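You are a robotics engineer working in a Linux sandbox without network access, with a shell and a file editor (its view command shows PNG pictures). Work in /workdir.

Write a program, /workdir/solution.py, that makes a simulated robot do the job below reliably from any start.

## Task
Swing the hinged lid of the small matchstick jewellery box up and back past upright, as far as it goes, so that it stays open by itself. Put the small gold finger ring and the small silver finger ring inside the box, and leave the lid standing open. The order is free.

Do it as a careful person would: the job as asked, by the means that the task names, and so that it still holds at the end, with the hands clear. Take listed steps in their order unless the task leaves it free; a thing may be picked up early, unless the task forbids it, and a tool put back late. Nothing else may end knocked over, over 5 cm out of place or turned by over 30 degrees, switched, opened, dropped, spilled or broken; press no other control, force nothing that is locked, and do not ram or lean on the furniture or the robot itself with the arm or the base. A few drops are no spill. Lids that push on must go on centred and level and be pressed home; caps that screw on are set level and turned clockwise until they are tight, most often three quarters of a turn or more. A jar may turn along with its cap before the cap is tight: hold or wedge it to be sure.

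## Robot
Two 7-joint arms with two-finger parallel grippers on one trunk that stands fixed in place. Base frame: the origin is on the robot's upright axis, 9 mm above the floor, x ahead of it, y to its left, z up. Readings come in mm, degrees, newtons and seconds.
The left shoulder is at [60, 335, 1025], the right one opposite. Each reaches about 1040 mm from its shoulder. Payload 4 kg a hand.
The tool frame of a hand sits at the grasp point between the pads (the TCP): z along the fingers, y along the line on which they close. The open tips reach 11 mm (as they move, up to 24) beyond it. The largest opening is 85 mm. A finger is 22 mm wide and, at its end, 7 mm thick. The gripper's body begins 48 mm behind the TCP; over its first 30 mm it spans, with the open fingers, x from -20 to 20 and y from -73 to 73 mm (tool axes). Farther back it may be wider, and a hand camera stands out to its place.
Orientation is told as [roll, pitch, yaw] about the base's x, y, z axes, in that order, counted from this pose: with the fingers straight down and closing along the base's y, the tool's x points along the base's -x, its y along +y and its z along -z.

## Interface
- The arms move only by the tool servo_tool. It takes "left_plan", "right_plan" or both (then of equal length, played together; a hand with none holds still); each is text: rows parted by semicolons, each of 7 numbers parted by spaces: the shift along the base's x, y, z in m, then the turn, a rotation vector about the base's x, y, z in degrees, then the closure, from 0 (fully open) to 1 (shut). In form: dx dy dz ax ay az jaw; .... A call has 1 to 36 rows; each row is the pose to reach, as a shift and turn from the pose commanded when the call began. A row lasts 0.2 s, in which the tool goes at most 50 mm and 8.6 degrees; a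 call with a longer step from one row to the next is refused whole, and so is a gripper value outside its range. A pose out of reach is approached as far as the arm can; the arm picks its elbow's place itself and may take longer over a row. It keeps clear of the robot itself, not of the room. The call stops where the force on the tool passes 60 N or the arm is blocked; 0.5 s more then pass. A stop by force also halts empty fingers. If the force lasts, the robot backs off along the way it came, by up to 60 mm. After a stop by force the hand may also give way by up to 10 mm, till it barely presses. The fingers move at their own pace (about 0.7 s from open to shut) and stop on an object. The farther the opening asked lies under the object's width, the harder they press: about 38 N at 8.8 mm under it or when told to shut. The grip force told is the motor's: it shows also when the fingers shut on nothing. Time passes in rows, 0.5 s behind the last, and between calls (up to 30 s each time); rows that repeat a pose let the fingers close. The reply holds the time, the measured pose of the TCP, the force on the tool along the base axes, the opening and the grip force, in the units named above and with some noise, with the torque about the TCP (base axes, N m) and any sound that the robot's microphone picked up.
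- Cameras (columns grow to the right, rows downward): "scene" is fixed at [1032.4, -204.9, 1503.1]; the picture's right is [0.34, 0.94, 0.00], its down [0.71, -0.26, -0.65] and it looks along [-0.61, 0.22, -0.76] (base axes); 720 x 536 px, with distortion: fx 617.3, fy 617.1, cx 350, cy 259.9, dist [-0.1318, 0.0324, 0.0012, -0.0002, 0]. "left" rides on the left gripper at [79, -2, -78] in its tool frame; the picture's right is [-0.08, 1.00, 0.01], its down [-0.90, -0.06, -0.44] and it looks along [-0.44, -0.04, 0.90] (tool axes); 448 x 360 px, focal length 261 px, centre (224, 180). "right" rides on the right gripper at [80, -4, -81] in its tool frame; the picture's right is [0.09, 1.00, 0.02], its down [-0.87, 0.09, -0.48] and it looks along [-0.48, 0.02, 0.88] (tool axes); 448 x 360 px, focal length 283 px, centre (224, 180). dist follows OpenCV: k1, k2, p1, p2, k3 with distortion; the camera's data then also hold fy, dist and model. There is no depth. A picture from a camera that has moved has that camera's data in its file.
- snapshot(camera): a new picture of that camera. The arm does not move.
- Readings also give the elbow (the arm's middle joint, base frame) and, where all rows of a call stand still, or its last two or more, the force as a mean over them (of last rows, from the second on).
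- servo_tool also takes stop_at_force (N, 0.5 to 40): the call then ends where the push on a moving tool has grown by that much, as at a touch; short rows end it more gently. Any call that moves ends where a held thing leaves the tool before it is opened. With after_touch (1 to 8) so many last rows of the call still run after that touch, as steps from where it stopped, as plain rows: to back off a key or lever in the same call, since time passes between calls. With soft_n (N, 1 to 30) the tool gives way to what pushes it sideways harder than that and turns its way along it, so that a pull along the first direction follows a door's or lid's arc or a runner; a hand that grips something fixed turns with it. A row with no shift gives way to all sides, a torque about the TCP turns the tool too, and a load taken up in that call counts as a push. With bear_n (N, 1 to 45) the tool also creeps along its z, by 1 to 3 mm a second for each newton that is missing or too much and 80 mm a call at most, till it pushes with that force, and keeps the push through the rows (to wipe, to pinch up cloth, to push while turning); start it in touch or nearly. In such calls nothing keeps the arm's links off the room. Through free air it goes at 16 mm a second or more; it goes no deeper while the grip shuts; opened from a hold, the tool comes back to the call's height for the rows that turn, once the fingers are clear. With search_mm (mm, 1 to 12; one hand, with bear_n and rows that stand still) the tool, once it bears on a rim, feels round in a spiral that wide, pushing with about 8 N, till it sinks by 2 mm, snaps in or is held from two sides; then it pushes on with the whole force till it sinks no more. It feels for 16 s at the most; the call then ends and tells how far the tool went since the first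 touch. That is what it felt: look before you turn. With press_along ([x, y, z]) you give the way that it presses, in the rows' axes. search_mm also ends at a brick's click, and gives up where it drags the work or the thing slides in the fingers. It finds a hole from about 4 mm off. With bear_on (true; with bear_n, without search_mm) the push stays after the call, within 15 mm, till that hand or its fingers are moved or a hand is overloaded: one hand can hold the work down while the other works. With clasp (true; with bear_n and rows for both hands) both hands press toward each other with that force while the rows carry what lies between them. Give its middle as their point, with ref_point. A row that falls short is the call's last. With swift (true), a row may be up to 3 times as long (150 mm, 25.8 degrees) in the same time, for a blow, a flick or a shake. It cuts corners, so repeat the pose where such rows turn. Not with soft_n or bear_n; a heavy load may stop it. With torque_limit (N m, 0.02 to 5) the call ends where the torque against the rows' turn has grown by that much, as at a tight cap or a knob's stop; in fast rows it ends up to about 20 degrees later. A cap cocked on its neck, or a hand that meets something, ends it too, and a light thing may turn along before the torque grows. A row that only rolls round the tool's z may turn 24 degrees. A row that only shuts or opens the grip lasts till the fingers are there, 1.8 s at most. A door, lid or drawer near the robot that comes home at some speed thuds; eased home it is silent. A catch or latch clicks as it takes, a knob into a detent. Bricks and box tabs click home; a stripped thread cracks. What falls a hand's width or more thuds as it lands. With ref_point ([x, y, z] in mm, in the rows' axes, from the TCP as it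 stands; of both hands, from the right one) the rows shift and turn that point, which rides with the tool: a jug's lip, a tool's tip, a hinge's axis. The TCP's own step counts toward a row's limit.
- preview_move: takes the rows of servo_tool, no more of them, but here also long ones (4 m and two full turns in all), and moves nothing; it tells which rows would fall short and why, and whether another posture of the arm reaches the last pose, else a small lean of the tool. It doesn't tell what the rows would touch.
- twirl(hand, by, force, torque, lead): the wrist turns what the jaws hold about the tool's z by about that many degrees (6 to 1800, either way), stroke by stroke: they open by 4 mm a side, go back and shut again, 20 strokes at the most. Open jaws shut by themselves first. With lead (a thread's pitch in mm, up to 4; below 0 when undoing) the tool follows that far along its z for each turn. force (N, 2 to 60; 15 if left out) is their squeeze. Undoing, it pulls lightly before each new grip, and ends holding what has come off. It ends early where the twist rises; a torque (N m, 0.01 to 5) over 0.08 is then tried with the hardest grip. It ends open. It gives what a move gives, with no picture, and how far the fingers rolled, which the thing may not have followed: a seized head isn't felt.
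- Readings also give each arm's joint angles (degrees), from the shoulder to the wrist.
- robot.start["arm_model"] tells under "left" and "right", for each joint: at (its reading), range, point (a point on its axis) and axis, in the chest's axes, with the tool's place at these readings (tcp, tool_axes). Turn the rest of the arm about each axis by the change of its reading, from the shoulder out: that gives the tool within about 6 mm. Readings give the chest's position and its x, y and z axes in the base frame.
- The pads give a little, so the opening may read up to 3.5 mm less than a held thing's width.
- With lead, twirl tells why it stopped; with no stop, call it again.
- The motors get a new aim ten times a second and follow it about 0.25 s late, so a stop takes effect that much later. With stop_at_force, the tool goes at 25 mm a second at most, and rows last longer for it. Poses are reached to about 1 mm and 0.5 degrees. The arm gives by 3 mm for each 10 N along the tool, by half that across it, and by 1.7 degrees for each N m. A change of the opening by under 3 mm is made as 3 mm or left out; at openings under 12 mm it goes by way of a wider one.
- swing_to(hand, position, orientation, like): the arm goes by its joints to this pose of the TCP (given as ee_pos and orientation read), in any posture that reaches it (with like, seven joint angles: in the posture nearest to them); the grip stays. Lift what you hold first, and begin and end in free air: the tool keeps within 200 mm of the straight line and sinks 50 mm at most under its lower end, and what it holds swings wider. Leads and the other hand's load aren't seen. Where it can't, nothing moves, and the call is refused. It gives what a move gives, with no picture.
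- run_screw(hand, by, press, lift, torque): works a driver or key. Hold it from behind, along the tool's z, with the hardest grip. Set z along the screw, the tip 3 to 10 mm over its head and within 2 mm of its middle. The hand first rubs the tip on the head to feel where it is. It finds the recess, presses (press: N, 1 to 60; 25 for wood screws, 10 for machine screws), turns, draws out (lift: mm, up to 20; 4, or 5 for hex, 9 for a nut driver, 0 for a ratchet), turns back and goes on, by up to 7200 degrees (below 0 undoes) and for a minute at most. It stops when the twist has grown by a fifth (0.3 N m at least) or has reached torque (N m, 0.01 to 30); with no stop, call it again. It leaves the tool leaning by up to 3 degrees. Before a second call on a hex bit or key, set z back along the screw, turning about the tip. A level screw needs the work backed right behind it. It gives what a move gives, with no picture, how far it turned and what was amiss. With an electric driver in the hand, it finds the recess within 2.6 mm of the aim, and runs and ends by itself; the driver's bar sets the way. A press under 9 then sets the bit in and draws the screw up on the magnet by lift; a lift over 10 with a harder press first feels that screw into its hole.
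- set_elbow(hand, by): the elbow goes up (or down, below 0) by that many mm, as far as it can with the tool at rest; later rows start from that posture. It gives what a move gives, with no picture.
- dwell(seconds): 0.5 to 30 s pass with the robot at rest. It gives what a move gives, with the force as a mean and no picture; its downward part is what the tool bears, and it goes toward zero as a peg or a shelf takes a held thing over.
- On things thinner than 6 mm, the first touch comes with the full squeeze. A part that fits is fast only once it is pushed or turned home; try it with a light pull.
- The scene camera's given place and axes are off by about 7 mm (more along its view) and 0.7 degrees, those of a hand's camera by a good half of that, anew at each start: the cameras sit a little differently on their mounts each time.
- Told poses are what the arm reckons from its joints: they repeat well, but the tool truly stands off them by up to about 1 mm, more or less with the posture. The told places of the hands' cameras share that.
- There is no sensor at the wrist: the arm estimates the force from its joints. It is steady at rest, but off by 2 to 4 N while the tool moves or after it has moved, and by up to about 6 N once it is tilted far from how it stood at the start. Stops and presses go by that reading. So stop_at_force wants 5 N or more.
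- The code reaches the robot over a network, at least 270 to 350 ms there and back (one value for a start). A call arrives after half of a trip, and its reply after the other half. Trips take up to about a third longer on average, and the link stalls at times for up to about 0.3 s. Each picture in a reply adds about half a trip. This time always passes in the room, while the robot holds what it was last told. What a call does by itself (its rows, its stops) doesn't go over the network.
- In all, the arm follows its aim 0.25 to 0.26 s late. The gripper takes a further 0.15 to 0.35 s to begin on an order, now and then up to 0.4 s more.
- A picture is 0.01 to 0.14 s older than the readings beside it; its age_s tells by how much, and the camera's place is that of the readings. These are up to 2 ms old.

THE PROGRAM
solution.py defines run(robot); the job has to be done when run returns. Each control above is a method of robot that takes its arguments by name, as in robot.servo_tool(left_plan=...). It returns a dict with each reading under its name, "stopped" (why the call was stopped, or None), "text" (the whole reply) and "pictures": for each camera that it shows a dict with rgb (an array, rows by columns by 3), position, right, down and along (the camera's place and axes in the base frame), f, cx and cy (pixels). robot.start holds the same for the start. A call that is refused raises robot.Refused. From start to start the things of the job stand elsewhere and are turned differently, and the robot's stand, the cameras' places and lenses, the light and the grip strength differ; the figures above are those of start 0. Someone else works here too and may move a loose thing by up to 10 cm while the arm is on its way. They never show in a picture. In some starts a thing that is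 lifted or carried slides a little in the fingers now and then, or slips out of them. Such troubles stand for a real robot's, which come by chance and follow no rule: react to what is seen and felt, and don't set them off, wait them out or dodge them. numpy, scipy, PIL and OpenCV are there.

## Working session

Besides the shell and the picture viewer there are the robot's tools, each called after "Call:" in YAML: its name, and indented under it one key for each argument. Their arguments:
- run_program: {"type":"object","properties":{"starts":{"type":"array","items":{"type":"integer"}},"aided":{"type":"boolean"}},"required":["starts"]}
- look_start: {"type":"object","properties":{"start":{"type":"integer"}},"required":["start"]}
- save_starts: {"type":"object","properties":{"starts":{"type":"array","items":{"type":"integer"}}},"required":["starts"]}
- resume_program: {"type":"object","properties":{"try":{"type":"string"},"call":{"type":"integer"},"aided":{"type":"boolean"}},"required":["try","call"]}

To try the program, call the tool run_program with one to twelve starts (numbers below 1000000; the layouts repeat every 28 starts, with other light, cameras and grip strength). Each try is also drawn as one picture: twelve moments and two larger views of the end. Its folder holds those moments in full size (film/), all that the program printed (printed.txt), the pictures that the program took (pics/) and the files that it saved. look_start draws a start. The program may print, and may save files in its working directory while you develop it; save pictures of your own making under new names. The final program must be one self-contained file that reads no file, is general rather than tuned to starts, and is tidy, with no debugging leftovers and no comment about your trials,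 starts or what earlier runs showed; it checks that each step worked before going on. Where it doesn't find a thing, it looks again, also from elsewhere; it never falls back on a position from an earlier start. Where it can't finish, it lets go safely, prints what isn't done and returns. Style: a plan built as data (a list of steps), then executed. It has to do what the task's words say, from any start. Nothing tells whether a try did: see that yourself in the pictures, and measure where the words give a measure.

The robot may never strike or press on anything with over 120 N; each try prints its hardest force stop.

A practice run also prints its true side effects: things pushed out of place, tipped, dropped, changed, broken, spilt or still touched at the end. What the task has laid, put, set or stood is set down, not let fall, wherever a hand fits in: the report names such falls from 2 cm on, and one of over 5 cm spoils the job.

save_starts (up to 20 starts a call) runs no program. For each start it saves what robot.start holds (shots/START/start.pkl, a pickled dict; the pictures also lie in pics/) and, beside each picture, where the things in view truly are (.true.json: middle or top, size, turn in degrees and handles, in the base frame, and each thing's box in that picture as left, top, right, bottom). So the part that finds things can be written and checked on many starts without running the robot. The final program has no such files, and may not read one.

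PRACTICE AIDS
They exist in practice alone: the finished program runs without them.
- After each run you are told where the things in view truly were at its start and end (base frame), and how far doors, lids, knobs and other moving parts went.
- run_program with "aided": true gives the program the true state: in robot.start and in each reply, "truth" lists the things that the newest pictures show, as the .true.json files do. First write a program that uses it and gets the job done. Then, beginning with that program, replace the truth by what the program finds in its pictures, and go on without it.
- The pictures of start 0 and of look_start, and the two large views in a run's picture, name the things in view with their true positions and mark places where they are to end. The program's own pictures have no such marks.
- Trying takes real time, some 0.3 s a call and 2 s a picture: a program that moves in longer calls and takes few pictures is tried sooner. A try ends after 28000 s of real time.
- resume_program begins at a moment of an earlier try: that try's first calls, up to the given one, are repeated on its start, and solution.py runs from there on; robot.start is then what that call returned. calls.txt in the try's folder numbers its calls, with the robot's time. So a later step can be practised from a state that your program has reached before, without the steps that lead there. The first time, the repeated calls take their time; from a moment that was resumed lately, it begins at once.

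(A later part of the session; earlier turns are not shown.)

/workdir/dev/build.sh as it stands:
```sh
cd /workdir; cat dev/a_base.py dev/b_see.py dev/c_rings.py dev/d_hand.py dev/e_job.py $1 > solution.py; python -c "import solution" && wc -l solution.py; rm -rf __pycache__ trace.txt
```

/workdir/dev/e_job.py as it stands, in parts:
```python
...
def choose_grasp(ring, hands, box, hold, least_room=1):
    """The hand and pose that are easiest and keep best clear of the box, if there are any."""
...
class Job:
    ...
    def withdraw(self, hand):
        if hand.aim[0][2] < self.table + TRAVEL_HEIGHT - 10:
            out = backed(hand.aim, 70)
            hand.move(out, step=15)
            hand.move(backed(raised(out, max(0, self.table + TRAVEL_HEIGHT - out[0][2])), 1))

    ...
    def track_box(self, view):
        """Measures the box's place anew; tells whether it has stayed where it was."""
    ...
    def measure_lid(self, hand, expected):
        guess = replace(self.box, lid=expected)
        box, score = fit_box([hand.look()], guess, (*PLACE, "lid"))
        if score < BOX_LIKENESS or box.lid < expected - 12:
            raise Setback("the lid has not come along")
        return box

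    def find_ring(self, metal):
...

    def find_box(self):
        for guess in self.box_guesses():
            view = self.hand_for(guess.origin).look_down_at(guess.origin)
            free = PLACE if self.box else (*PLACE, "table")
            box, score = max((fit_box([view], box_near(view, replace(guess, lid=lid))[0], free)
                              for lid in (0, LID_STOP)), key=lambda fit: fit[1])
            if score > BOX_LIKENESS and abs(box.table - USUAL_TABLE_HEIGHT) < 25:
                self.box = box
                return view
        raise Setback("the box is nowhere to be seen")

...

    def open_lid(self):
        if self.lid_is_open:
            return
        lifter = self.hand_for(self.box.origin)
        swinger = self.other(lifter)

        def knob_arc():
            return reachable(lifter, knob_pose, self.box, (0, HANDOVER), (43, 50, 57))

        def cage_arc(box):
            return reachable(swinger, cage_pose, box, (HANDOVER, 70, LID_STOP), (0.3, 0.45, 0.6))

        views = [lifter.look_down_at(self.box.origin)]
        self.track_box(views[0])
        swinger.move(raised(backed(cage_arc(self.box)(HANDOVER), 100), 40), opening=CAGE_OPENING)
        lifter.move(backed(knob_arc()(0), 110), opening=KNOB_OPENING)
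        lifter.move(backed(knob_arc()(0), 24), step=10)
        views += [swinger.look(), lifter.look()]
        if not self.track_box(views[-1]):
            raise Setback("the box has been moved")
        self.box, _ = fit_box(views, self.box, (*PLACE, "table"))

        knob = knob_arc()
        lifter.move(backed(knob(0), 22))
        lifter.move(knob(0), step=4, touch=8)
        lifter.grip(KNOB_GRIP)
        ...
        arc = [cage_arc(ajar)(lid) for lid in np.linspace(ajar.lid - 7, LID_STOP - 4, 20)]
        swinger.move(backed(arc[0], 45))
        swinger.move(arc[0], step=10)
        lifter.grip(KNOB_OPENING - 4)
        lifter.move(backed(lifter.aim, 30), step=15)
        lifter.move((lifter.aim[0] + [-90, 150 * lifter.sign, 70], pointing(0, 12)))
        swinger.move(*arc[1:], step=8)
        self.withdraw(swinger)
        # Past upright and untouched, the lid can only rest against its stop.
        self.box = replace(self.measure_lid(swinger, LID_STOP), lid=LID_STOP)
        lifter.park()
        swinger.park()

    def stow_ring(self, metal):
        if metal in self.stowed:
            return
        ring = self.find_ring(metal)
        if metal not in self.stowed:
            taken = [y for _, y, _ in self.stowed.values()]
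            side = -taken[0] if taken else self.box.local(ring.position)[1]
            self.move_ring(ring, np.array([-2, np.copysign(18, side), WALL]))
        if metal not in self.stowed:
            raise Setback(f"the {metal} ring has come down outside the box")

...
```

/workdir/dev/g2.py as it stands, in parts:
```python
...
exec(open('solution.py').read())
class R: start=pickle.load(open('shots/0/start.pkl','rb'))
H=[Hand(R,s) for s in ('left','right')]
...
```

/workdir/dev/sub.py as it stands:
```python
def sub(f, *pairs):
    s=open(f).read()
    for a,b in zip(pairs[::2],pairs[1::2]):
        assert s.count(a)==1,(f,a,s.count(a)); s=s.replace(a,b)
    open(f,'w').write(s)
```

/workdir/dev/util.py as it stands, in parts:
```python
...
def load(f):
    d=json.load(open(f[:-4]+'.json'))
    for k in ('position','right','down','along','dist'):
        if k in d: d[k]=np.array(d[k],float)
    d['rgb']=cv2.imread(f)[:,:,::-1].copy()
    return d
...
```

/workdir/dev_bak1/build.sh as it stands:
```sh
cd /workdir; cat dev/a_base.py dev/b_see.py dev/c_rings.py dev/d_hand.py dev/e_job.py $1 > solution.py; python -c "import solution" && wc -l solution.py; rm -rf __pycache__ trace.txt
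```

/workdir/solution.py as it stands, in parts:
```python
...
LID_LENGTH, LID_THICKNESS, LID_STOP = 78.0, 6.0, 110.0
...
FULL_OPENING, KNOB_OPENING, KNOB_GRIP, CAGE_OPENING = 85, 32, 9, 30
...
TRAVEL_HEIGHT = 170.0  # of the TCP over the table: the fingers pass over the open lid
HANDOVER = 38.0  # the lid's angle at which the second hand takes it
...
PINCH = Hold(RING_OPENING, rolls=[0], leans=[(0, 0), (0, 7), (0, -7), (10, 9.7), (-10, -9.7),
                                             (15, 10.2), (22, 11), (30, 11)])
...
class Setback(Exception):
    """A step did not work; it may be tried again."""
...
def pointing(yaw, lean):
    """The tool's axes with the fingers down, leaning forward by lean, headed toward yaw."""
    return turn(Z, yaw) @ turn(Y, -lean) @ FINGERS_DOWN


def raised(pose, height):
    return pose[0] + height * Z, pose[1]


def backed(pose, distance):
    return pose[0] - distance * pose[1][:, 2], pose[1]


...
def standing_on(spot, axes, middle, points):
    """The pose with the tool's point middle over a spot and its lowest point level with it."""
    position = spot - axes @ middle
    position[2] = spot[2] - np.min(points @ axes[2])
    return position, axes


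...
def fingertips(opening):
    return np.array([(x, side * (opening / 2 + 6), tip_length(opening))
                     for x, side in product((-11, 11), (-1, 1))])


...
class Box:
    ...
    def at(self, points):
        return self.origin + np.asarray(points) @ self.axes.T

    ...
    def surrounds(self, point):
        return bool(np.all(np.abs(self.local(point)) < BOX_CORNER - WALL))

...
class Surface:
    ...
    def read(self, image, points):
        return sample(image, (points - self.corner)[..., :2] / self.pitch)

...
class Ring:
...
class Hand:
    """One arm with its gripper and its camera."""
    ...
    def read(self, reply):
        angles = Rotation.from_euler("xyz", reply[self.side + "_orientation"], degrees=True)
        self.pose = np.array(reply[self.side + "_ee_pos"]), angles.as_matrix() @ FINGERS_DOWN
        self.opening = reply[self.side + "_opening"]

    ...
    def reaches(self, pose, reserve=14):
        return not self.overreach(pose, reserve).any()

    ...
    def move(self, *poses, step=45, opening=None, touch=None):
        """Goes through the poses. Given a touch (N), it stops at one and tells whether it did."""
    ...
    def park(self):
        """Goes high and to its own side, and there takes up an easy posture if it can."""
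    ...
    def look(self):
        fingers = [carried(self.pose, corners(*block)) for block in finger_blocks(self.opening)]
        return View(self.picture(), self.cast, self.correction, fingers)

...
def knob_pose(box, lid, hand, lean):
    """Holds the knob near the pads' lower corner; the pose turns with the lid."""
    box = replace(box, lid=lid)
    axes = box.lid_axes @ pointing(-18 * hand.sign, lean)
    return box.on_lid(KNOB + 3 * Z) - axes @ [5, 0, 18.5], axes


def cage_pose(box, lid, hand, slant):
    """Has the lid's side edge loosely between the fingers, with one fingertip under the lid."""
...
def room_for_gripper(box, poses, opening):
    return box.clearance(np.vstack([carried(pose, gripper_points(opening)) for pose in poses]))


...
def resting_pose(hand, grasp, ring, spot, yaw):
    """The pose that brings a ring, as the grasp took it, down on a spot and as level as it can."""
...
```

```bash
cd /workdir && sh dev/build.sh && cat > dev/g3.py <<'EOF'
import pickle
exec(open('solution.py').read())
class R: start=pickle.load(open('shots/0/start.pkl','rb'))
L,Rr=[Hand(R,s) for s in ('left','right')]
for x in (570,620,700,730,760,780,800):
    row=''
    for y,yaw in ((0,0),(60,5),(100,0),(140,6),(190,6)):
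        box=Box(x,y,755,yaw,0); o=replace(box,lid=110)
        k=[c for c in (43,50,57) if all(L.reaches(knob_pose(box,l,L,c)) for l in (0,HANDOVER))]
        c=[c for c in (.3,.45,.6) if all(Rr.reaches(cage_pose(box,l,Rr,c)) for l in (HANDOVER,70,110))]
        rs=[]
        for h in (L,Rr):
            ring=Ring('gold',np.array([600,200*h.sign,755.]),None); g=standing_on(ring.position,pointing(0,0),[0,0,23],fingertips(34))
            try:
                p=resting_pose(h,g,ring,o.at([-2,18*h.sign,4]),yaw); rs.append('%d/%d'%(round(np.degrees(np.arcsin(-p[1][2,0]))),room_for_gripper(o,[raised(p,z) for z in (2,15,30,48)],29)))
            except Setback: rs.append('-')
        row+=f'{k[:1]}{c[:1]} {" ".join(rs)}'.ljust(26)
    print(x,row)
EOF
python dev/g3.py; grep -B3 -A1 "clear_hands" runs/024_start115/trace.txt | head -5 | cut -c1-170
```

```text
1148 solution.py
570 [43][0.3] 4/3 4/3         [43][0.3] 4/3 4/3         [43][0.3] 4/3 4/3         [43][0.3] 4/3 4/3         [43][0.3] 4/3 4/3         
620 [43][0.3] 4/3 4/3         [43][0.3] 4/3 4/3         [43][0.3] 4/3 4/3         [43][0.3] 4/3 4/3         [43][0.3] 4/3 12/1        
700 [43][0.3] 4/3 4/3         [43][0.3] 4/3 8/2         [43][0.3] 4/3 16/0        [43][0.3] 4/3 20/0        [43][0.3] 4/3 24/-1       
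730 [50][0.3] 8/2 8/2         [43][0.3] 4/3 16/0        [43][0.3] 4/3 20/0        [43][0.3] 4/3 24/-1       [43][0.3] 4/3 32/0        
760 [50][0.3] 12/1 12/1       [50][0.3] 8/2 20/0        [43][0.3] 8/2 24/-1       [43][0.45] 4/3 28/0       [43][0.45] 4/3 36/0       
780 [57][0.3] 16/0 16/0       [50][0.45] 12/1 24/-1     [50][0.3] 8/2 28/0        [50][0.45] 8/2 32/0       [43][0.45] 4/3 -          
800 [57][0.3] 20/0 20/0       [57][0.45] 16/0 24/-1     [50][0.45] 12/1 32/0      [50][0.6] 12/1 36/0       [50][0.6] 8/2 -           
36 snap left look_down_at<open_lid
   fit track_box 1 (696.8 58.2 756.2 yaw 4.8 lid 0.0) 0.90
37 55.5 servo r [701.5   4.6 936.3] [ 62  30 -21] 30.4 [-18  71 -57  67 -18  43 152] [-15.9 -17.4   7. ] open_lid  
38 56.8 servo l [713.   79.3 929.8] [ 0 -6  4] 83.1 [ 14  61 -34  33  33  86 144] [15.5 16.7 -5.4] grip<clear_hands  
39 59.4 servo l [ 438.6  258.2 1061.8] [-1  0 12] 85.0 [-25  15 -45  91  10  78 147] [ 1.2 -1.9 -1.8] park<clear_hands  
```

```bash
cd /workdir && cat > /tmp/ed.py <<'EOF'
exec(open('dev/sub.py').read())
sub('dev/e_job.py',
'''        swinger.move(raised(backed(cage_arc(self.box)(HANDOVER), 100), 40), opening=CAGE_OPENING)
        lifter.move(backed(knob_arc()(0), 110), opening=KNOB_OPENING)
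''',
'''        lifter.move(backed(knob_arc()(0), 110), opening=KNOB_OPENING)
        swinger.move(raised(backed(cage_arc(self.box)(HANDOVER), 100), 40), opening=CAGE_OPENING)
''')
EOF
python /tmp/ed.py; sh dev/build.sh; awk 'length>100{print FILENAME": "FNR": "$0}' dev/[a-e]_*.py; python -m pyflakes solution.py 2>&1 | head; python - <<'EOF'
import re,ast
s=open('solution.py').read(); t=ast.parse(s)
names={n.name for n in ast.walk(t) if isinstance(n,(ast.FunctionDef,ast.ClassDef))}|{n.id for n in ast.walk(t) if isinstance(n,ast.Name)}|{a.asname or a.name for n in ast.walk(t) if isinstance(n,(ast.Import,ast.ImportFrom)) for a in n.names}|{n.attr for n in ast.walk(t) if isinstance(n,ast.Attribute) and isinstance(n.ctx,ast.Store)}
print([n for n in names if len(re.findall(r'\b'+n+r'\b',s))<2])
EOF
sed -n '1,75p' solution.py; sed -n '/^class Job/,$p' solution.py | sed -n '22,215p'
```

```text
1148 solution.py
dev/b_see.py: 44:         """Per pixel: 0 behind the view's own covers and the given ones (sets of corners), else 1."""
dev/b_see.py: 278:     """The box, with its lid as guessed, that fits the view best within a hand's width of a guess."""
dev/e_job.py: 328:             return choose_grasp(ring, self.hands.values(), replace(self.box, lid=LID_STOP), PINCH, 18)
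python3.13: No module named pyflakes
['run', 'next', 'getattr', 'Exception', 'map']
"""Opens the matchstick jewellery box and lays the gold and the silver ring in it.

The box is light and loose and its lid falls shut by itself, so one hand raises the lid by the
knob, turning with it, and the other takes it loosely between open fingers and swings it back to
its stop. Lengths are in mm and angles in degrees. A pose is a pair (position, rotation matrix),
a block a pair (low corner, high corner).
"""
from collections import Counter
from contextlib import suppress
from dataclasses import dataclass, replace
from functools import cached_property, lru_cache
from itertools import count, product
from typing import Callable

import cv2
import numpy as np
from scipy import ndimage
from scipy.optimize import least_squares
from scipy.spatial.transform import Rotation

X, Y, Z = np.eye(3)
FINGERS_DOWN = np.diag([-1.0, 1.0, -1.0])

# The box's frame stands on the table under its middle, with x toward the hinge.
HALF_DEPTH, HALF_WIDTH, BOX_HEIGHT, WALL = 37.5, 56.0, 42.0, 4.0
BOX_CORNER = np.array([HALF_DEPTH, HALF_WIDTH, BOX_HEIGHT])
WALL_BLOCKS = [((HALF_DEPTH - WALL, -HALF_WIDTH, 0), BOX_CORNER),  # the other two lie opposite
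               ((-HALF_DEPTH, HALF_WIDTH - WALL, 0), BOX_CORNER)]
# The lid's frame lies in the hinge and is parallel to the box's while the lid is shut.
LID_LENGTH, LID_THICKNESS, LID_STOP = 78.0, 6.0, 110.0
LID_BLOCK = (-LID_LENGTH, -HALF_WIDTH, 0), (0, HALF_WIDTH, LID_THICKNESS)
KNOB, KNOB_RADIUS = np.array([-61.0, 0.0, 13.5]), 6.5
RING_RADIUS, RING_WIRE = 11.2, 3.0
# The part of the table that the arms can work on: its middle and half its extent along x and y.
FIELD, FIELD_REACH = np.array([690.0, 0.0]), np.array([270.0, 640.0])
USUAL_TABLE_HEIGHT = 760.0  # only seeds the search: the cameras measure the true height
# The least scores, out of 1, at which a thing counts as seen.
BOX_LIKENESS, RING_LIKENESS = 0.54, 0.63
PLACE = ("x", "y", "yaw")
# How yellow a ring of each metal may look; the ranges overlap, as silver mirrors its surroundings.
METALS = {"gold": (0.035, np.inf), "silver": (-np.inf, 0.065)}
LOOKOUTS = [(600, 150), (600, 420), (760, 100), (760, 350)]  # mirrored for the right hand

FULL_OPENING, KNOB_OPENING, KNOB_GRIP, CAGE_OPENING = 85, 32, 9, 30
RING_OPENING, RING_GRIP, RING_RELEASE, SHUT = 34, 17, 29, 1
HAND_CAMERA = np.array([79.0, 0.0, -79.0])  # roughly, in the tool frame
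TRAVEL_HEIGHT = 170.0  # of the TCP over the table: the fingers pass over the open lid
HANDOVER = 38.0  # the lid's angle at which the second hand takes it


@dataclass(frozen=True)
class Hold:
    """A way to get hold of a ring: the fingers' opening and the stances that they may take.

    Each lean comes with how far off the pads' middle the ring is taken: the wire is so thin that
    leaning fingers catch it only with the corners that touch the table.
    """
    opening: float
    leans: list
    rolls: list


PINCH = Hold(RING_OPENING, rolls=[0], leans=[(0, 0), (0, 7), (0, -7), (10, 9.7), (-10, -9.7),
                                             (15, 10.2), (22, 11), (30, 11)])
DRAG = Hold(SHUT, rolls=[0, 20, -20, 35, -35],
            leans=[(0, 11), (0, -11), (15, 11), (-15, -11), (30, 11), (45, 11)])


class Setback(Exception):
    """A step did not work; it may be tried again."""


# ---------------------------------------------------------------- geometry

def unit(vector):
    def undone(self):
        return ([] if self.lid_is_open else ["the lid is not seen to stand open"]) + [
            f"the {metal} ring is not seen in the box" for metal in METALS
            if metal not in self.stowed]

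    # ------------------------------------------------------------ sharing the room

    def other(self, hand):
        return self.hands["right" if hand.side == "left" else "left"]

    def hand_for(self, point):
        """The hand on the point's side, with the other one out of its way."""
        hand = self.hands["left" if point[1] > 0 else "right"]
        self.other(hand).park()
        return hand

    def withdraw(self, hand):
        if hand.aim[0][2] < self.table + TRAVEL_HEIGHT - 10:
            out = backed(hand.aim, 70)
            hand.move(out, step=15)
            hand.move(backed(raised(out, max(0, self.table + TRAVEL_HEIGHT - out[0][2])), 1))

    def clear_hands(self):
        """Sets down or lets go of what the hands hold and takes them out of the way."""
        for hand in self.hands.values():
            if not hand.parked:
                with suppress(Setback, self.robot.Refused):
                    hand.grip(hand.asked_opening)
                    if hand.holds(2 * RING_RADIUS):
                        hand.move(raised(hand.aim, self.table - hand.aim[0][2]), step=3, touch=6)
                    hand.grip(max(hand.asked_opening, RING_RELEASE))
                with suppress(Setback, self.robot.Refused):
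                    self.withdraw(hand)
                hand.park()

    # ------------------------------------------------------------ looking

    def overviews(self):
        """Views of the table from one place after another."""
        for hand in self.hands.values():
            hand.park()
        picture = self.robot.snapshot(camera="scene")["pictures"]["scene"]
        yield View(picture, colour_cast(picture["rgb"]))
        for (x, y), sign in product(LOOKOUTS, (1, -1)):
            point = np.array([x, y * sign, self.table])
            yield self.hand_for(point).look_down_at(point, distance=320)

    def rings_in(self, view, centre, reach):
        return Surface(view, np.array([*centre[:2], self.table]), reach, self.box.parts()).rings()

    def box_guesses(self):
        if self.box:
            yield self.box
        for view in self.overviews():
            yield from (box for box, score in boxes_in(view, self.table) if score > BOX_LIKENESS)

    def ring_guesses(self, metal):
        if metal in self.last_places:
            yield self.last_places.pop(metal)
        for view in self.overviews():
            rings = Surface(view, np.array([*FIELD, self.table]), FIELD_REACH).rings()
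            self.last_places = {r.metal: r.position for r in reversed(rings)} | self.last_places
            yield from (ring.position for ring in sorted(rings, key=lambda r: r.metal != metal))

    def track_box(self, view):
        """Measures the box's place anew; tells whether it has stayed where it was."""
        box, score = fit_box([view], self.box, PLACE)
        if score < BOX_LIKENESS + 0.1:
            box, score = max((box, score), box_near(view, self.box), key=lambda fit: fit[1])
        if score < BOX_LIKENESS:
            raise Setback("the box is not seen as it was")
        shift, self.box = np.linalg.norm(box.origin - self.box.origin), box
        return shift < 8

    def measure_lid(self, hand, expected):
        guess = replace(self.box, lid=expected)
        box, score = fit_box([hand.look()], guess, (*PLACE, "lid"))
        if score < BOX_LIKENESS or box.lid < expected - 12:
            raise Setback("the lid has not come along")
        return box

    def find_ring(self, metal):
        for guess in self.ring_guesses(metal):
            point = np.array([*guess[:2], self.table])
            hand = self.hand_for(point)
            for outward, yaw in ((0, 0), (50, 0), (0, 130 * hand.sign)):
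                view = hand.look_down_at(point + outward * self.box.outward(point), yaw=yaw)
                if view.shows(self.box.origin, margin=40):
                    self.track_box(view)
                rings = self.note_rings(view, point)
                if metal in rings:
                    return rings[metal]
        raise Setback(f"the {metal} ring is nowhere to be seen")

    def note_rings(self, view, centre):
        """Notes where the rings around the centre lie, and gives them by their metals."""
        rings = {ring.metal: ring for ring in reversed(self.rings_in(view, centre, 130))}
        for metal, ring in rings.items():
            self.last_places[metal] = ring.position
            self.stowed.pop(metal, None)
            if self.box.surrounds(ring.position):
                self.stowed[metal] = self.box.local(ring.position)
        return rings

    # ------------------------------------------------------------ handling a ring

    def approach(self, ring, hold):
        """Brings a hand over the ring; gives it and the pose in which it will get hold of it."""
        choice = choose_grasp(ring, self.hands.values(), self.box, hold)
        if not choice:
            raise Setback(f"no hand can get at the {ring.metal} ring")
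        hand, grasp = choice
        self.other(hand).park()
        high, low, _ = way_down_to(grasp, hand)
        hand.move(high, opening=hold.opening)
        hand.move(low, step=10)
        return hand, grasp

    def drag_clear(self, ring):
        """Draws the ring away from the box under shut fingertips; gives it as it is then seen."""
        hand, grasp = self.approach(ring, DRAG)
        hand.touch_down(grasp)
        position, axes = raised(hand.aim, -2.5)
        hand.move((position, axes), (position + 40 * self.box.outward(ring.position), axes), step=8)
        self.withdraw(hand)
        return self.find_ring(ring.metal)

    def pick_up(self, ring):
        """Gives the hand that holds the ring, its pose at the grasp, and the ring as it lay."""
        if not choose_grasp(ring, self.hands.values(), self.box, PINCH):
            ring = self.drag_clear(ring)
        hand, grasp = self.approach(ring, PINCH)
        view = hand.look()
        hidden = self.box.clearance(np.linspace(ring.position, view.position, 40)) < RING_RADIUS
        for _ in range(2):
            seen = self.rings_in(view, ring.position, 10)
            if seen:
                grasp, ring = (grasp[0] + seen[0].position - ring.position, grasp[1]), seen[0]
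            elif not hidden:
                raise Setback(f"the {ring.metal} ring is no longer where it was")
            rise = hand.touch_down(grasp)
            self.box = replace(self.box, table=self.table + rise)
            # Where the ring is seen depends on the table's height, so a new height means a new aim.
            if abs(rise) < 1 or not seen:
                break
        hand.grip(RING_GRIP)
        hand.move(raised(grasp, 20), step=8)
        if not hand.holds(2 * RING_RADIUS):
            raise Setback(f"the fingers missed the {ring.metal} ring")
        return hand, grasp, ring

    def move_ring(self, ring, spot):
        """Lays the ring on a spot of the box's frame, and gives it as it is seen afterwards."""
        hand, grasp, ring = self.pick_up(ring)

        def rest():
            return resting_pose(hand, grasp, ring, self.box.at(spot), self.box.yaw)

        try:
            for _ in range(3):
                hand.move(*low_way(self.box, hand.aim, raised(rest(), 48)))
                if spot[2] == 0 or self.track_box(hand.look()):
                    break
            else:
                raise Setback("the box does not stay in its place")
            hand.move(raised(rest(), 48))
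            if hand.move(raised(rest(), 12), step=5, touch=8):
                raise Setback(f"the {ring.metal} ring met something or slipped on its way down")
            hand.move(raised(rest(), 2), step=2, touch=6)
            hand.grip(RING_RELEASE)
        finally:
            self.last_places[ring.metal] = hand.pose[0]
        self.withdraw(hand)
        return self.find_ring(ring.metal)

    # ------------------------------------------------------------ the steps

    def calibrate_camera(self, side):
        hand = self.hands[side]
        if hand.calibrated:
            return
        hand.park()
        for shift in ([0, 0, 0], [20, 60 * hand.sign, -70]):
            pose, shots = (hand.aim[0] + shift, hand.aim[1]), []
            for opening in (FULL_OPENING, 56, RING_OPENING, 13):
                hand.move(pose, pose, opening=opening)
                shots.append((hand.picture(), hand.pose, hand.opening))
            hand.cast = colour_cast(shots[0][0]["rgb"])
            correction, share = calibrate_on_pads(shots)
            if share > 0.6:
                hand.correction, hand.calibrated = correction, True
                return
        raise Setback("the pads are not seen clearly")
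```

```bash
cd /workdir && cat > /tmp/ed.py <<'EOF'
exec(open('dev/sub.py').read())
sub('dev/b_see.py',
'''"""Per pixel: 0 behind the view's own covers and the given ones (sets of corners), else 1."""''',
'''"""Per pixel: 0 behind its own and the given covers (sets of corners), else 1."""''',
'''"""The box, with its lid as guessed, that fits the view best within a hand's width of a guess."""''',
'''"""The box, with its lid as guessed, that fits best within a hand's width of the guess."""''')
sub('dev/e_job.py',
'''            return choose_grasp(ring, self.hands.values(), replace(self.box, lid=LID_STOP), PINCH, 18)
''','''            opened = replace(self.box, lid=LID_STOP)
            return choose_grasp(ring, self.hands.values(), opened, PINCH, least_room=18)
''',
'''hand.move(backed(raised(out, max(0, self.table + TRAVEL_HEIGHT - out[0][2])), 1))''',
'''hand.move(raised(out, max(0, self.table + TRAVEL_HEIGHT - out[0][2])))''',
'''    def withdraw(self, hand):
''','''    def withdraw(self, hand):
        """Backs the hand out along its fingers and takes it up to the height for travel."""
''',
'''        # Past upright and untouched, the lid can only rest against its stop.
        self.box = replace(self.measure_lid(swinger, LID_STOP), lid=LID_STOP)
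        lifter.park()
        swinger.park()
''','''        self.box = self.measure_lid(swinger, LID_STOP)
        lifter.park()
        swinger.park()
        self.find_box()
        if not self.lid_is_open:
            raise Setback("the lid does not stay open")
''',
'''    def find_box(self):
''','''    def find_box(self):
        """Measures the box from above; untouched, its lid is either shut or against its stop."""
''',
'''    def open_lid(self):
''','''    def open_lid(self):
        """Raises the lid by its knob and hands it over to be swung back against its stop."""
''',
'''    def stow_ring(self, metal):
''','''    def stow_ring(self, metal):
        """Lays the ring in a free half of the box."""
''',
'''    def find_ring(self, metal):
''','''    def find_ring(self, metal):
        """Looks closely, and from several sides, at one likely place after another."""
''',
'''    def measure_lid(self, hand, expected):
''','''    def measure_lid(self, hand, expected):
        """The box as the hand sees it, provided that its lid has about the expected angle."""
''',
'''                if spot[2] == 0 or self.track_box(hand.look()):
''','''                if not self.box.surrounds(self.box.at(spot)) or self.track_box(hand.look()):
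''')
EOF
python /tmp/ed.py; sh dev/build.sh; awk 'length>100' solution.py; cp solution.py dev/clean_v1.py; sh dev/build.sh dev/z_log.py
```

```text
1157 solution.py
1207 solution.py
```

Call:
run_program:
  starts: [140,141,142,143,144,145,146,147,148,149,150,152]

```text
start 140: the program ran to its end; ended at 205 s after 107 calls; force stops 0; side effects: none; picture: runs/025_start140/film.png
truly, at the start (base frame, mm): jewellery box lid middle [679.0, -89.0, 796.0], turned to -0.0 degrees (shut 0.0, open 110.0); gold ring middle [573.0, 271.0, 752.0], turned 57.0 degrees; jewellery box top [681.0, -89.0, 755.0], turned -96.0 degrees; silver ring middle [681.0, -198.0, 753.0], turned -70.0 degrees; bangle middle [680.0, 213.0, 753.0], turned -96.0 degrees
truly, at the end (base frame, mm): jewellery box lid middle [738.0, -96.0, 829.0], turned to 110.0 degrees (shut 0.0, open 110.0); gold ring middle [686.0, -71.0, 756.0], turned 29.0 degrees; jewellery box top [685.0, -90.0, 755.0], turned -97.0 degrees; silver ring middle [681.0, -108.0, 757.0], turned 17.0 degrees; bangle middle [680.0, 213.0, 753.0], turned -96.0 degrees; matchstick jewellery box middle [685.0, -90.0, 772.0], turned -97.0 degrees
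truly, parts that move: jewellery box lid turns from 0 (shut) to 110 (open) degrees: -0 at the start, -0 to 110 on the way, 110 at the end; tweezer leg turns from 0 (shut) to 4 (open) degrees: -0 at the start, -0 to -0 on the way, -0 at the end
Done: the lid stands open and both rings lie in the box.

start 141: the program ran to its end; ended at 191 s after 109 calls; force stops 0; side effects: none; picture: runs/025_start141/film.png
truly, at the start (base frame, mm): jewellery box lid middle [675.0, 18.0, 797.0], turned to -0.0 degrees (shut 0.0, open 110.0); gold ring middle [745.0, 330.0, 753.0], turned -105.0 degrees; jewellery box top [676.0, 18.0, 756.0], turned -92.0 degrees; silver ring middle [575.0, -45.0, 754.0], turned 28.0 degrees; bangle middle [658.0, 319.0, 754.0], turned -92.0 degrees; matchstick jewellery box middle [676.0, 18.0, 773.0], turned -92.0 degrees; match middle [753.0, 441.0, 753.0], turned -127.0 degrees; match middle [785.0, 397.0, 753.0], turned 19.0 degrees; match middle [776.0, 428.0, 753.0], turned 75.0 degrees
truly, at the end (base frame, mm): jewellery box lid middle [730.0, 17.0, 830.0], turned to 110.0 degrees (shut 0.0, open 110.0); gold ring middle [676.0, 37.0, 757.0], turned -137.0 degrees; jewellery box top [677.0, 18.0, 756.0], turned -91.0 degrees; silver ring middle [674.0, 0.0, 758.0], turned 31.0 degrees; bangle middle [658.0, 319.0, 754.0], turned -92.0 degrees
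truly, parts that move: jewellery box lid turns from 0 (shut) to 110 (open) degrees: -0 at the start, -0 to 110 on the way, 110 at the end
Done: the lid stands open and both rings lie in the box.

start 142: the program ran to its end; ended at 234 s after 127 calls; force stops 0; side effects: none; picture: runs/025_start142/film.png
truly, at the start (base frame, mm): jewellery box lid middle [698.0, -90.0, 803.0], turned to -0.0 degrees (shut 0.0, open 110.0); gold ring middle [619.0, 226.0, 759.0], turned 17.0 degrees; silver ring middle [568.0, -368.0, 759.0], turned -141.0 degrees; bangle middle [706.0, 212.0, 760.0], turned -97.0 degrees; matchstick jewellery box middle [700.0, -90.0, 779.0], turned -97.0 degrees
truly, at the end (base frame, mm): jewellery box lid middle [755.0, -97.0, 836.0], turned to 110.0 degrees (shut 0.0, open 110.0); gold ring middle [703.0, -71.0, 763.0], turned -8.0 degrees; jewellery box top [702.0, -89.0, 762.0], turned -99.0 degrees; silver ring middle [698.0, -107.0, 763.0], turned -116.0 degrees; bangle middle [706.0, 212.0, 760.0], turned -97.0 degrees; matchstick jewellery box middle [702.0, -89.0, 779.0], turned -99.0 degrees
truly, parts that move: jewellery box lid turns from 0 (shut) to 110 (open) degrees: -0 at the start, -0 to 110 on the way, 110 at the end; tweezer leg turns from 0 (shut) to 4 (open) degrees: -0 at the start, -0 to -0 on the way, -0 at the end; blue matchbox tray slides from 0 (shut) to 40 (open) mm: 0 at the start, 0 to 0 on the way, 0 at the end
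Setback while trying to put the gold ring in the box: the left hand stopped: stopped in row 5 (left hand): the held thing left the tool; the commanded pose is now the measured one
Done: the lid stands open and both rings lie in the box.

start 143: the program ran to its end; ended at 200 s after 109 calls; force stops 0; side effects: none; picture: runs/025_start143/film.png
truly, at the start (base frame, mm): jewellery box lid middle [696.0, 56.0, 812.0], turned to -0.0 degrees (shut 0.0, open 110.0); gold ring middle [738.0, 289.0, 768.0], turned 82.0 degrees; silver ring middle [671.0, -236.0, 768.0], turned -41.0 degrees; bangle middle [644.0, 353.0, 769.0], turned -85.0 degrees; matchstick jewellery box middle [697.0, 56.0, 788.0], turned -85.0 degrees
truly, at the end (base frame, mm): jewellery box lid middle [752.0, 61.0, 845.0], turned to 110.0 degrees (shut 0.0, open 110.0); gold ring middle [695.0, 73.0, 772.0], turned 62.0 degrees; jewellery box top [698.0, 55.0, 771.0], turned -84.0 degrees; silver ring middle [699.0, 37.0, 772.0], turned -14.0 degrees; bangle middle [644.0, 353.0, 769.0], turned -85.0 degrees; matchstick jewellery box middle [698.0, 55.0, 788.0], turned -84.0 degrees
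truly, parts that move: jewellery box lid turns from 0 (shut) to 110 (open) degrees: -0 at the start, -0 to 110 on the way, 110 at the end; tweezer leg turns from 0 (shut) to 4 (open) degrees: -0 at the start, -0 to -0 on the way, -0 at the end
Done: the lid stands open and both rings lie in the box.

start 144: the program ran to its end; ended at 203 s after 108 calls; force stops 0; side effects: none; picture: runs/025_start144/film.png
truly, at the start (base frame, mm): jewellery box lid middle [686.0, -46.0, 810.0], turned to -0.0 degrees (shut 0.0, open 110.0); gold ring middle [546.0, 16.0, 766.0], turned -20.0 degrees; silver ring middle [625.0, -426.0, 766.0], turned -75.0 degrees; bangle middle [663.0, 255.0, 767.0], turned -91.0 degrees; matchstick jewellery box middle [688.0, -46.0, 786.0], turned -91.0 degrees; match middle [851.0, 256.0, 766.0], turned -43.0 degrees; match middle [831.0, 299.0, 766.0], turned 51.0 degrees; long matchstick panel middle [884.0, 113.0, 767.0], turned -91.0 degrees
truly, at the end (base frame, mm): jewellery box lid middle [743.0, -48.0, 843.0], turned to 110.0 degrees (shut 0.0, open 110.0); gold ring middle [688.0, -27.0, 770.0], turned -19.0 degrees; jewellery box top [690.0, -46.0, 768.0], turned -92.0 degrees; silver ring middle [687.0, -64.0, 770.0], turned -38.0 degrees; bangle middle [663.0, 255.0, 767.0], turned -91.0 degrees; matchstick jewellery box middle [690.0, -46.0, 786.0], turned -92.0 degrees
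truly, parts that move: jewellery box lid turns from 0 (shut) to 110 (open) degrees: -0 at the start, -0 to 110 on the way, 110 at the end; tweezer leg turns from 0 (shut) to 4 (open) degrees: -0 at the start, -0 to -0 on the way, -0 at the end
Done: the lid stands open and both rings lie in the box.

start 145: the program ran to its end; ended at 223 s after 127 calls; force stops 0; side effects: none; picture: runs/025_start145/film.png
truly, at the start (base frame, mm): jewellery box lid middle [695.0, 41.0, 801.0], turned to -0.0 degrees (shut 0.0, open 110.0); gold ring middle [655.0, 257.0, 757.0], turned 171.0 degrees; silver ring middle [772.0, -85.0, 757.0], turned -89.0 degrees; bangle middle [667.0, 341.0, 758.0], turned -90.0 degrees; matchstick jewellery box middle [697.0, 41.0, 777.0], turned -90.0 degrees; paint brush middle [847.0, -289.0, 761.0], turned 42.0 degrees; match middle [783.0, 429.0, 757.0], turned -33.0 degrees
truly, at the end (base frame, mm): jewellery box lid middle [752.0, 42.0, 834.0], turned to 110.0 degrees (shut 0.0, open 110.0); gold ring middle [697.0, 60.0, 761.0], turned 144.0 degrees; jewellery box top [698.0, 41.0, 759.0], turned -89.0 degrees; silver ring middle [698.0, 22.0, 761.0], turned -60.0 degrees; bangle middle [667.0, 341.0, 758.0], turned -90.0 degrees; matchstick jewellery box middle [698.0, 41.0, 777.0], turned -89.0 degrees
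truly, parts that move: jewellery box lid turns from 0 (shut) to 110 (open) degrees: -0 at the start, -0 to 110 on the way, 110 at the end; tweezer leg turns from 0 (shut) to 4 (open) degrees: -0 at the start, -0 to -0 on the way, -0 at the end
Done: the lid stands open and both rings lie in the box.

start 146: the program ran to its end; ended at 227 s after 129 calls; force stops 0; side effects: none; picture: runs/025_start146/film.png
truly, at the start (base frame, mm): jewellery box lid middle [668.0, 14.0, 804.0], turned to -0.0 degrees (shut 0.0, open 110.0); gold ring middle [735.0, 78.0, 760.0], turned -166.0 degrees; silver ring middle [612.0, -150.0, 760.0], turned 157.0 degrees; matchstick jewellery box middle [670.0, 14.0, 779.0], turned -89.0 degrees; bangle middle [634.0, 313.0, 760.0], turned -89.0 degrees
truly, at the end (base frame, mm): jewellery box lid middle [725.0, 15.0, 836.0], turned to 110.0 degrees (shut 0.0, open 110.0); gold ring middle [670.0, 31.0, 764.0], turned 174.0 degrees; jewellery box top [672.0, 13.0, 762.0], turned -87.0 degrees; silver ring middle [671.0, -5.0, 764.0], turned 173.0 degrees; bangle middle [634.0, 313.0, 760.0], turned -89.0 degrees; match middle [736.0, 442.0, 760.0], turned 64.0 degrees; matchstick jewellery box middle [672.0, 13.0, 779.0], turned -87.0 degrees
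truly, parts that move: jewellery box lid turns from 0 (shut) to 110 (open) degrees: -0 at the start, -0 to 110 on the way, 110 at the end; tweezer leg turns from 0 (shut) to 4 (open) degrees: -0 at the start, -0 to -0 on the way, -0 at the end
Done: the lid stands open and both rings lie in the box.

start 147: the program ran to its end; ended at 199 s after 109 calls; force stops 0; side effects: none; picture: runs/025_start147/film.png
truly, at the start (base frame, mm): jewellery box lid middle [681.0, 64.0, 811.0], turned to -0.0 degrees (shut 0.0, open 110.0); gold ring middle [578.0, 183.0, 767.0], turned -41.0 degrees; jewellery box top [683.0, 64.0, 770.0], turned -84.0 degrees; silver ring middle [612.0, -296.0, 768.0], turned 48.0 degrees; bangle middle [622.0, 360.0, 768.0], turned -84.0 degrees; matchstick jewellery box middle [683.0, 64.0, 787.0], turned -84.0 degrees; match middle [732.0, 444.0, 767.0], turned -59.0 degrees; match middle [758.0, 405.0, 767.0], turned -41.0 degrees
truly, at the end (base frame, mm): jewellery box lid middle [737.0, 70.0, 844.0], turned to 110.0 degrees (shut 0.0, open 110.0); gold ring middle [679.0, 81.0, 771.0], turned -48.0 degrees; jewellery box top [683.0, 64.0, 770.0], turned -83.0 degrees; silver ring middle [684.0, 46.0, 772.0], turned 80.0 degrees; bangle middle [622.0, 360.0, 768.0], turned -84.0 degrees; matchstick jewellery box middle [683.0, 64.0, 787.0], turned -83.0 degrees; match middle [732.0, 444.0, 767.0], turned -59.0 degrees; match middle [758.0, 405.0, 767.0], turned -41.0 degrees
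truly, parts that move: jewellery box lid turns from 0 (shut) to 110 (open) degrees: -0 at the start, -0 to 110 on the way, 110 at the end; tweezer leg turns from 0 (shut) to 4 (open) degrees: -0 at the start, -0 to -0 on the way, -0 at the end
Done: the lid stands open and both rings lie in the box.

start 148: the program ran to its end; ended at 209 s after 109 calls; force stops 0; side effects: none; picture: runs/025_start148/film.png
truly, at the start (base frame, mm): jewellery box lid middle [694.0, 91.0, 805.0], turned to -0.0 degrees (shut 0.0, open 110.0); gold ring middle [740.0, 277.0, 761.0], turned 50.0 degrees; jewellery box top [695.0, 91.0, 764.0], turned -84.0 degrees; silver ring middle [653.0, -150.0, 761.0], turned -61.0 degrees; bangle middle [636.0, 387.0, 762.0], turned -84.0 degrees; matchstick jewellery box middle [695.0, 91.0, 781.0], turned -84.0 degrees
truly, at the end (base frame, mm): jewellery box lid middle [751.0, 98.0, 838.0], turned to 110.0 degrees (shut 0.0, open 110.0); gold ring middle [694.0, 109.0, 765.0], turned 33.0 degrees; jewellery box top [698.0, 91.0, 764.0], turned -83.0 degrees; silver ring middle [699.0, 73.0, 765.0], turned -39.0 degrees; bangle middle [636.0, 387.0, 762.0], turned -84.0 degrees; matchstick jewellery box middle [698.0, 91.0, 781.0], turned -83.0 degrees
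truly, parts that move: jewellery box lid turns from 0 (shut) to 110 (open) degrees: -0 at the start, -0 to 110 on the way, 110 at the end; tweezer leg turns from 0 (shut) to 4 (open) degrees: -0 at the start, -0 to -0 on the way, -0 at the end
Done: the lid stands open and both rings lie in the box.

start 149: the program ran to its end; ended at 181 s after 107 calls; force stops 0; side effects: none; picture: runs/025_start149/film.png
truly, at the start (base frame, mm): jewellery box lid middle [663.0, -53.0, 798.0], turned to -0.0 degrees (shut 0.0, open 110.0); gold ring middle [564.0, 129.0, 754.0], turned 70.0 degrees; silver ring middle [689.0, -427.0, 755.0], turned -79.0 degrees; matchstick jewellery box middle [665.0, -54.0, 774.0], turned -92.0 degrees; bangle middle [645.0, 247.0, 755.0], turned -92.0 degrees
truly, at the end (base frame, mm): jewellery box lid middle [720.0, -55.0, 831.0], turned to 110.0 degrees (shut 0.0, open 110.0); gold ring middle [665.0, -34.0, 758.0], turned 60.0 degrees; jewellery box top [667.0, -52.0, 757.0], turned -93.0 degrees; silver ring middle [663.0, -71.0, 759.0], turned -39.0 degrees; bangle middle [645.0, 247.0, 755.0], turned -92.0 degrees; matchstick jewellery box middle [667.0, -52.0, 774.0], turned -93.0 degrees
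truly, parts that move: jewellery box lid turns from 0 (shut) to 110 (open) degrees: -0 at the start, -0 to 110 on the way, 110 at the end; tweezer leg turns from 0 (shut) to 4 (open) degrees: -0 at the start, -0 to -0 on the way, -0 at the end
Done: the lid stands open and both rings lie in the box.

start 150: the program ran to its end; ended at 193 s after 109 calls; force stops 0; side effects: none; picture: runs/025_start150/film.png
truly, at the start (base frame, mm): jewellery box lid middle [700.0, 70.0, 811.0], turned to -0.0 degrees (shut 0.0, open 110.0); gold ring middle [569.0, 278.0, 767.0], turned -74.0 degrees; silver ring middle [762.0, -254.0, 767.0], turned 67.0 degrees; bangle middle [658.0, 368.0, 767.0], turned -87.0 degrees; matchstick jewellery box middle [701.0, 70.0, 786.0], turned -87.0 degrees; match middle [761.0, 445.0, 767.0], turned -90.0 degrees
truly, at the end (base frame, mm): jewellery box lid middle [756.0, 72.0, 844.0], turned to 110.0 degrees (shut 0.0, open 110.0); gold ring middle [700.0, 88.0, 771.0], turned -95.0 degrees; jewellery box top [703.0, 69.0, 769.0], turned -87.0 degrees; silver ring middle [702.0, 51.0, 771.0], turned 94.0 degrees; bangle middle [658.0, 368.0, 767.0], turned -87.0 degrees; matchstick jewellery box middle [703.0, 69.0, 786.0], turned -87.0 degrees
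truly, parts that move: jewellery box lid turns from 0 (shut) to 110 (open) degrees: -0 at the start, -0 to 110 on the way, 110 at the end
Done: the lid stands open and both rings lie in the box.

start 152: the program ran to its end; ended at 247 s after 129 calls; force stops 0; side effects: none; picture: runs/025_start152/film.png
truly, at the start (base frame, mm): jewellery box lid middle [698.0, 23.0, 805.0], turned to -0.0 degrees (shut 0.0, open 110.0); gold ring middle [723.0, 421.0, 761.0], turned 41.0 degrees; silver ring middle [717.0, -114.0, 761.0], turned 29.0 degrees; matchstick jewellery box middle [700.0, 23.0, 781.0], turned -87.0 degrees; bangle middle [656.0, 321.0, 762.0], turned -87.0 degrees
truly, at the end (base frame, mm): jewellery box lid middle [754.0, 25.0, 838.0], turned to 110.0 degrees (shut 0.0, open 110.0); gold ring middle [697.0, 40.0, 765.0], turned 170.0 degrees; jewellery box top [701.0, 22.0, 764.0], turned -86.0 degrees; silver ring middle [700.0, 3.0, 765.0], turned 41.0 degrees; bangle middle [656.0, 321.0, 762.0], turned -87.0 degrees
truly, parts that move: jewellery box lid turns from 0 (shut) to 110 (open) degrees: -0 at the start, -0 to 110 on the way, 110 at the end; tweezer leg turns from 0 (shut) to 4 (open) degrees: -0 at the start, -0 to -0 on the way, -0 at the end
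Setback while trying to put the gold ring in the box: the left hand stopped: stopped in row 18 (left hand): the held thing left the tool; the commanded pose is now the measured one
Done: the lid stands open and both rings lie in the box.
```

```bash
cd /workdir && python - <<'EOF'
import re,glob,numpy as np
R=[];S={}
for f in sorted(glob.glob('runs/02[235]_*/trace.txt')):
    for l in open(f):
        b=re.findall(r'\[([^\]]*)\]',l)
        if re.match(r'\d+ [\d.]+ (servo|swing)',l):
            R.append((round(float(np.linalg.norm(np.array(b[3].split(),float))),1),f[5:17],l.split()[0],l.split(']')[4].split()[0][:40]))
            if len(b)>4: S.setdefault(b[4][:70]+' '+l.split(']')[4].split()[0][:30],[]).append(f[14:17])
for r in sorted(R,reverse=True)[:8]: print(r)
print(S)
EOF
sh dev/build.sh; cmp solution.py dev/clean_v1.py && grep -n "open(\|pickle\|truth\|import" solution.py
```

```text
(8.6, '022_start59/', '137', 'open_lid')
(8.2, '022_start59/', '127', 'open_lid')
(7.8, '022_start59/', '144', 'withdraw<open_lid')
(7.3, '022_start59/', '142', 'open_lid')
(6.3, '022_start62/', '207', 'grip<open_lid')
(6.3, '022_start59/', '138', 'open_lid')
(6.1, '022_start59/', '143', 'withdraw<open_lid')
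(6.0, '022_start62/', '206', 'open_lid')
{"'thud' open_lid": ['86/', '140']}
1157 solution.py
8:from collections import Counter
9:from contextlib import suppress
10:from dataclasses import dataclass, replace
11:from functools import cached_property, lru_cache
12:from itertools import count, product
13:from typing import Callable
15:import cv2
16:import numpy as np
17:from scipy import ndimage
18:from scipy.optimize import least_squares
19:from scipy.spatial.transform import Rotation
818:    def lid_is_open(self):
```

```bash
cd /workdir && grep -B7 -A6 thud runs/025_start140/trace.txt | cut -c1-170
```

```text
38 snap left open_lid
39 snap right open_lid
   fit track_box 1 (677.9 -89.0 753.1 yaw -6.4 lid 0.0) 0.88
   fit open_lid 3 (680.3 -88.9 751.5 yaw -5.7 lid 0.0) 0.87
40 61.5 servo r [633.6 -92.1 843.2] [  0 -43  12] 32.4 [ 14  42 -19 112 128  26  46] [ 0.8 -1.3  2.2] open_lid  
41 64.3 servo r [648.3 -87.7 827.8] [  0 -43  12] 32.4 [ 14  45 -19 109 129  27  46] [ 1.1 -0.7  2.5] open_lid  
42 66.4 servo r [648.4 -87.7 827.9] [  0 -43  12] 12.8 [ 14  45 -19 109 129  27  46] [ 1.4 -0.7  2.3] grip<open_lid  
43 71.4 servo r [683.7 -92.4 864.1] [11 -6  8] 13.2 [ 34  57  43  61 131 -72  16] [1.4 0.  2.1] open_lid  ['thud']
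44 snap left measure_lid<open_lid
   fit measure_lid 1 (685.4 -90.8 751.5 yaw -6.1 lid 32.9) 0.81
45 73.5 servo l [668.8  -0.6 860.5] [-62  22  25] 30.4 [-24  78 -63  83  -7  21 156] [ 0.9 -0.8  1.3] open_lid  
46 75.3 servo l [677.4 -39.2 840.7] [-62  22  25] 30.4 [-18  80 -63  80  -7  19 155] [0.7 0.  0.2] open_lid  
47 77.1 servo r [684.  -93.2 863.6] [11 -6  7] 28.0 [ 34  57  43  61 131 -72  16] [ 0.2 -2.1  0.5] grip<open_lid  
48 78.6 servo r [680.6 -98.1 892.9] [11 -6  8] 28.0 [ 34  54  44  60 132 -74  15] [ 0.2 -0.8  1. ] open_lid  
```

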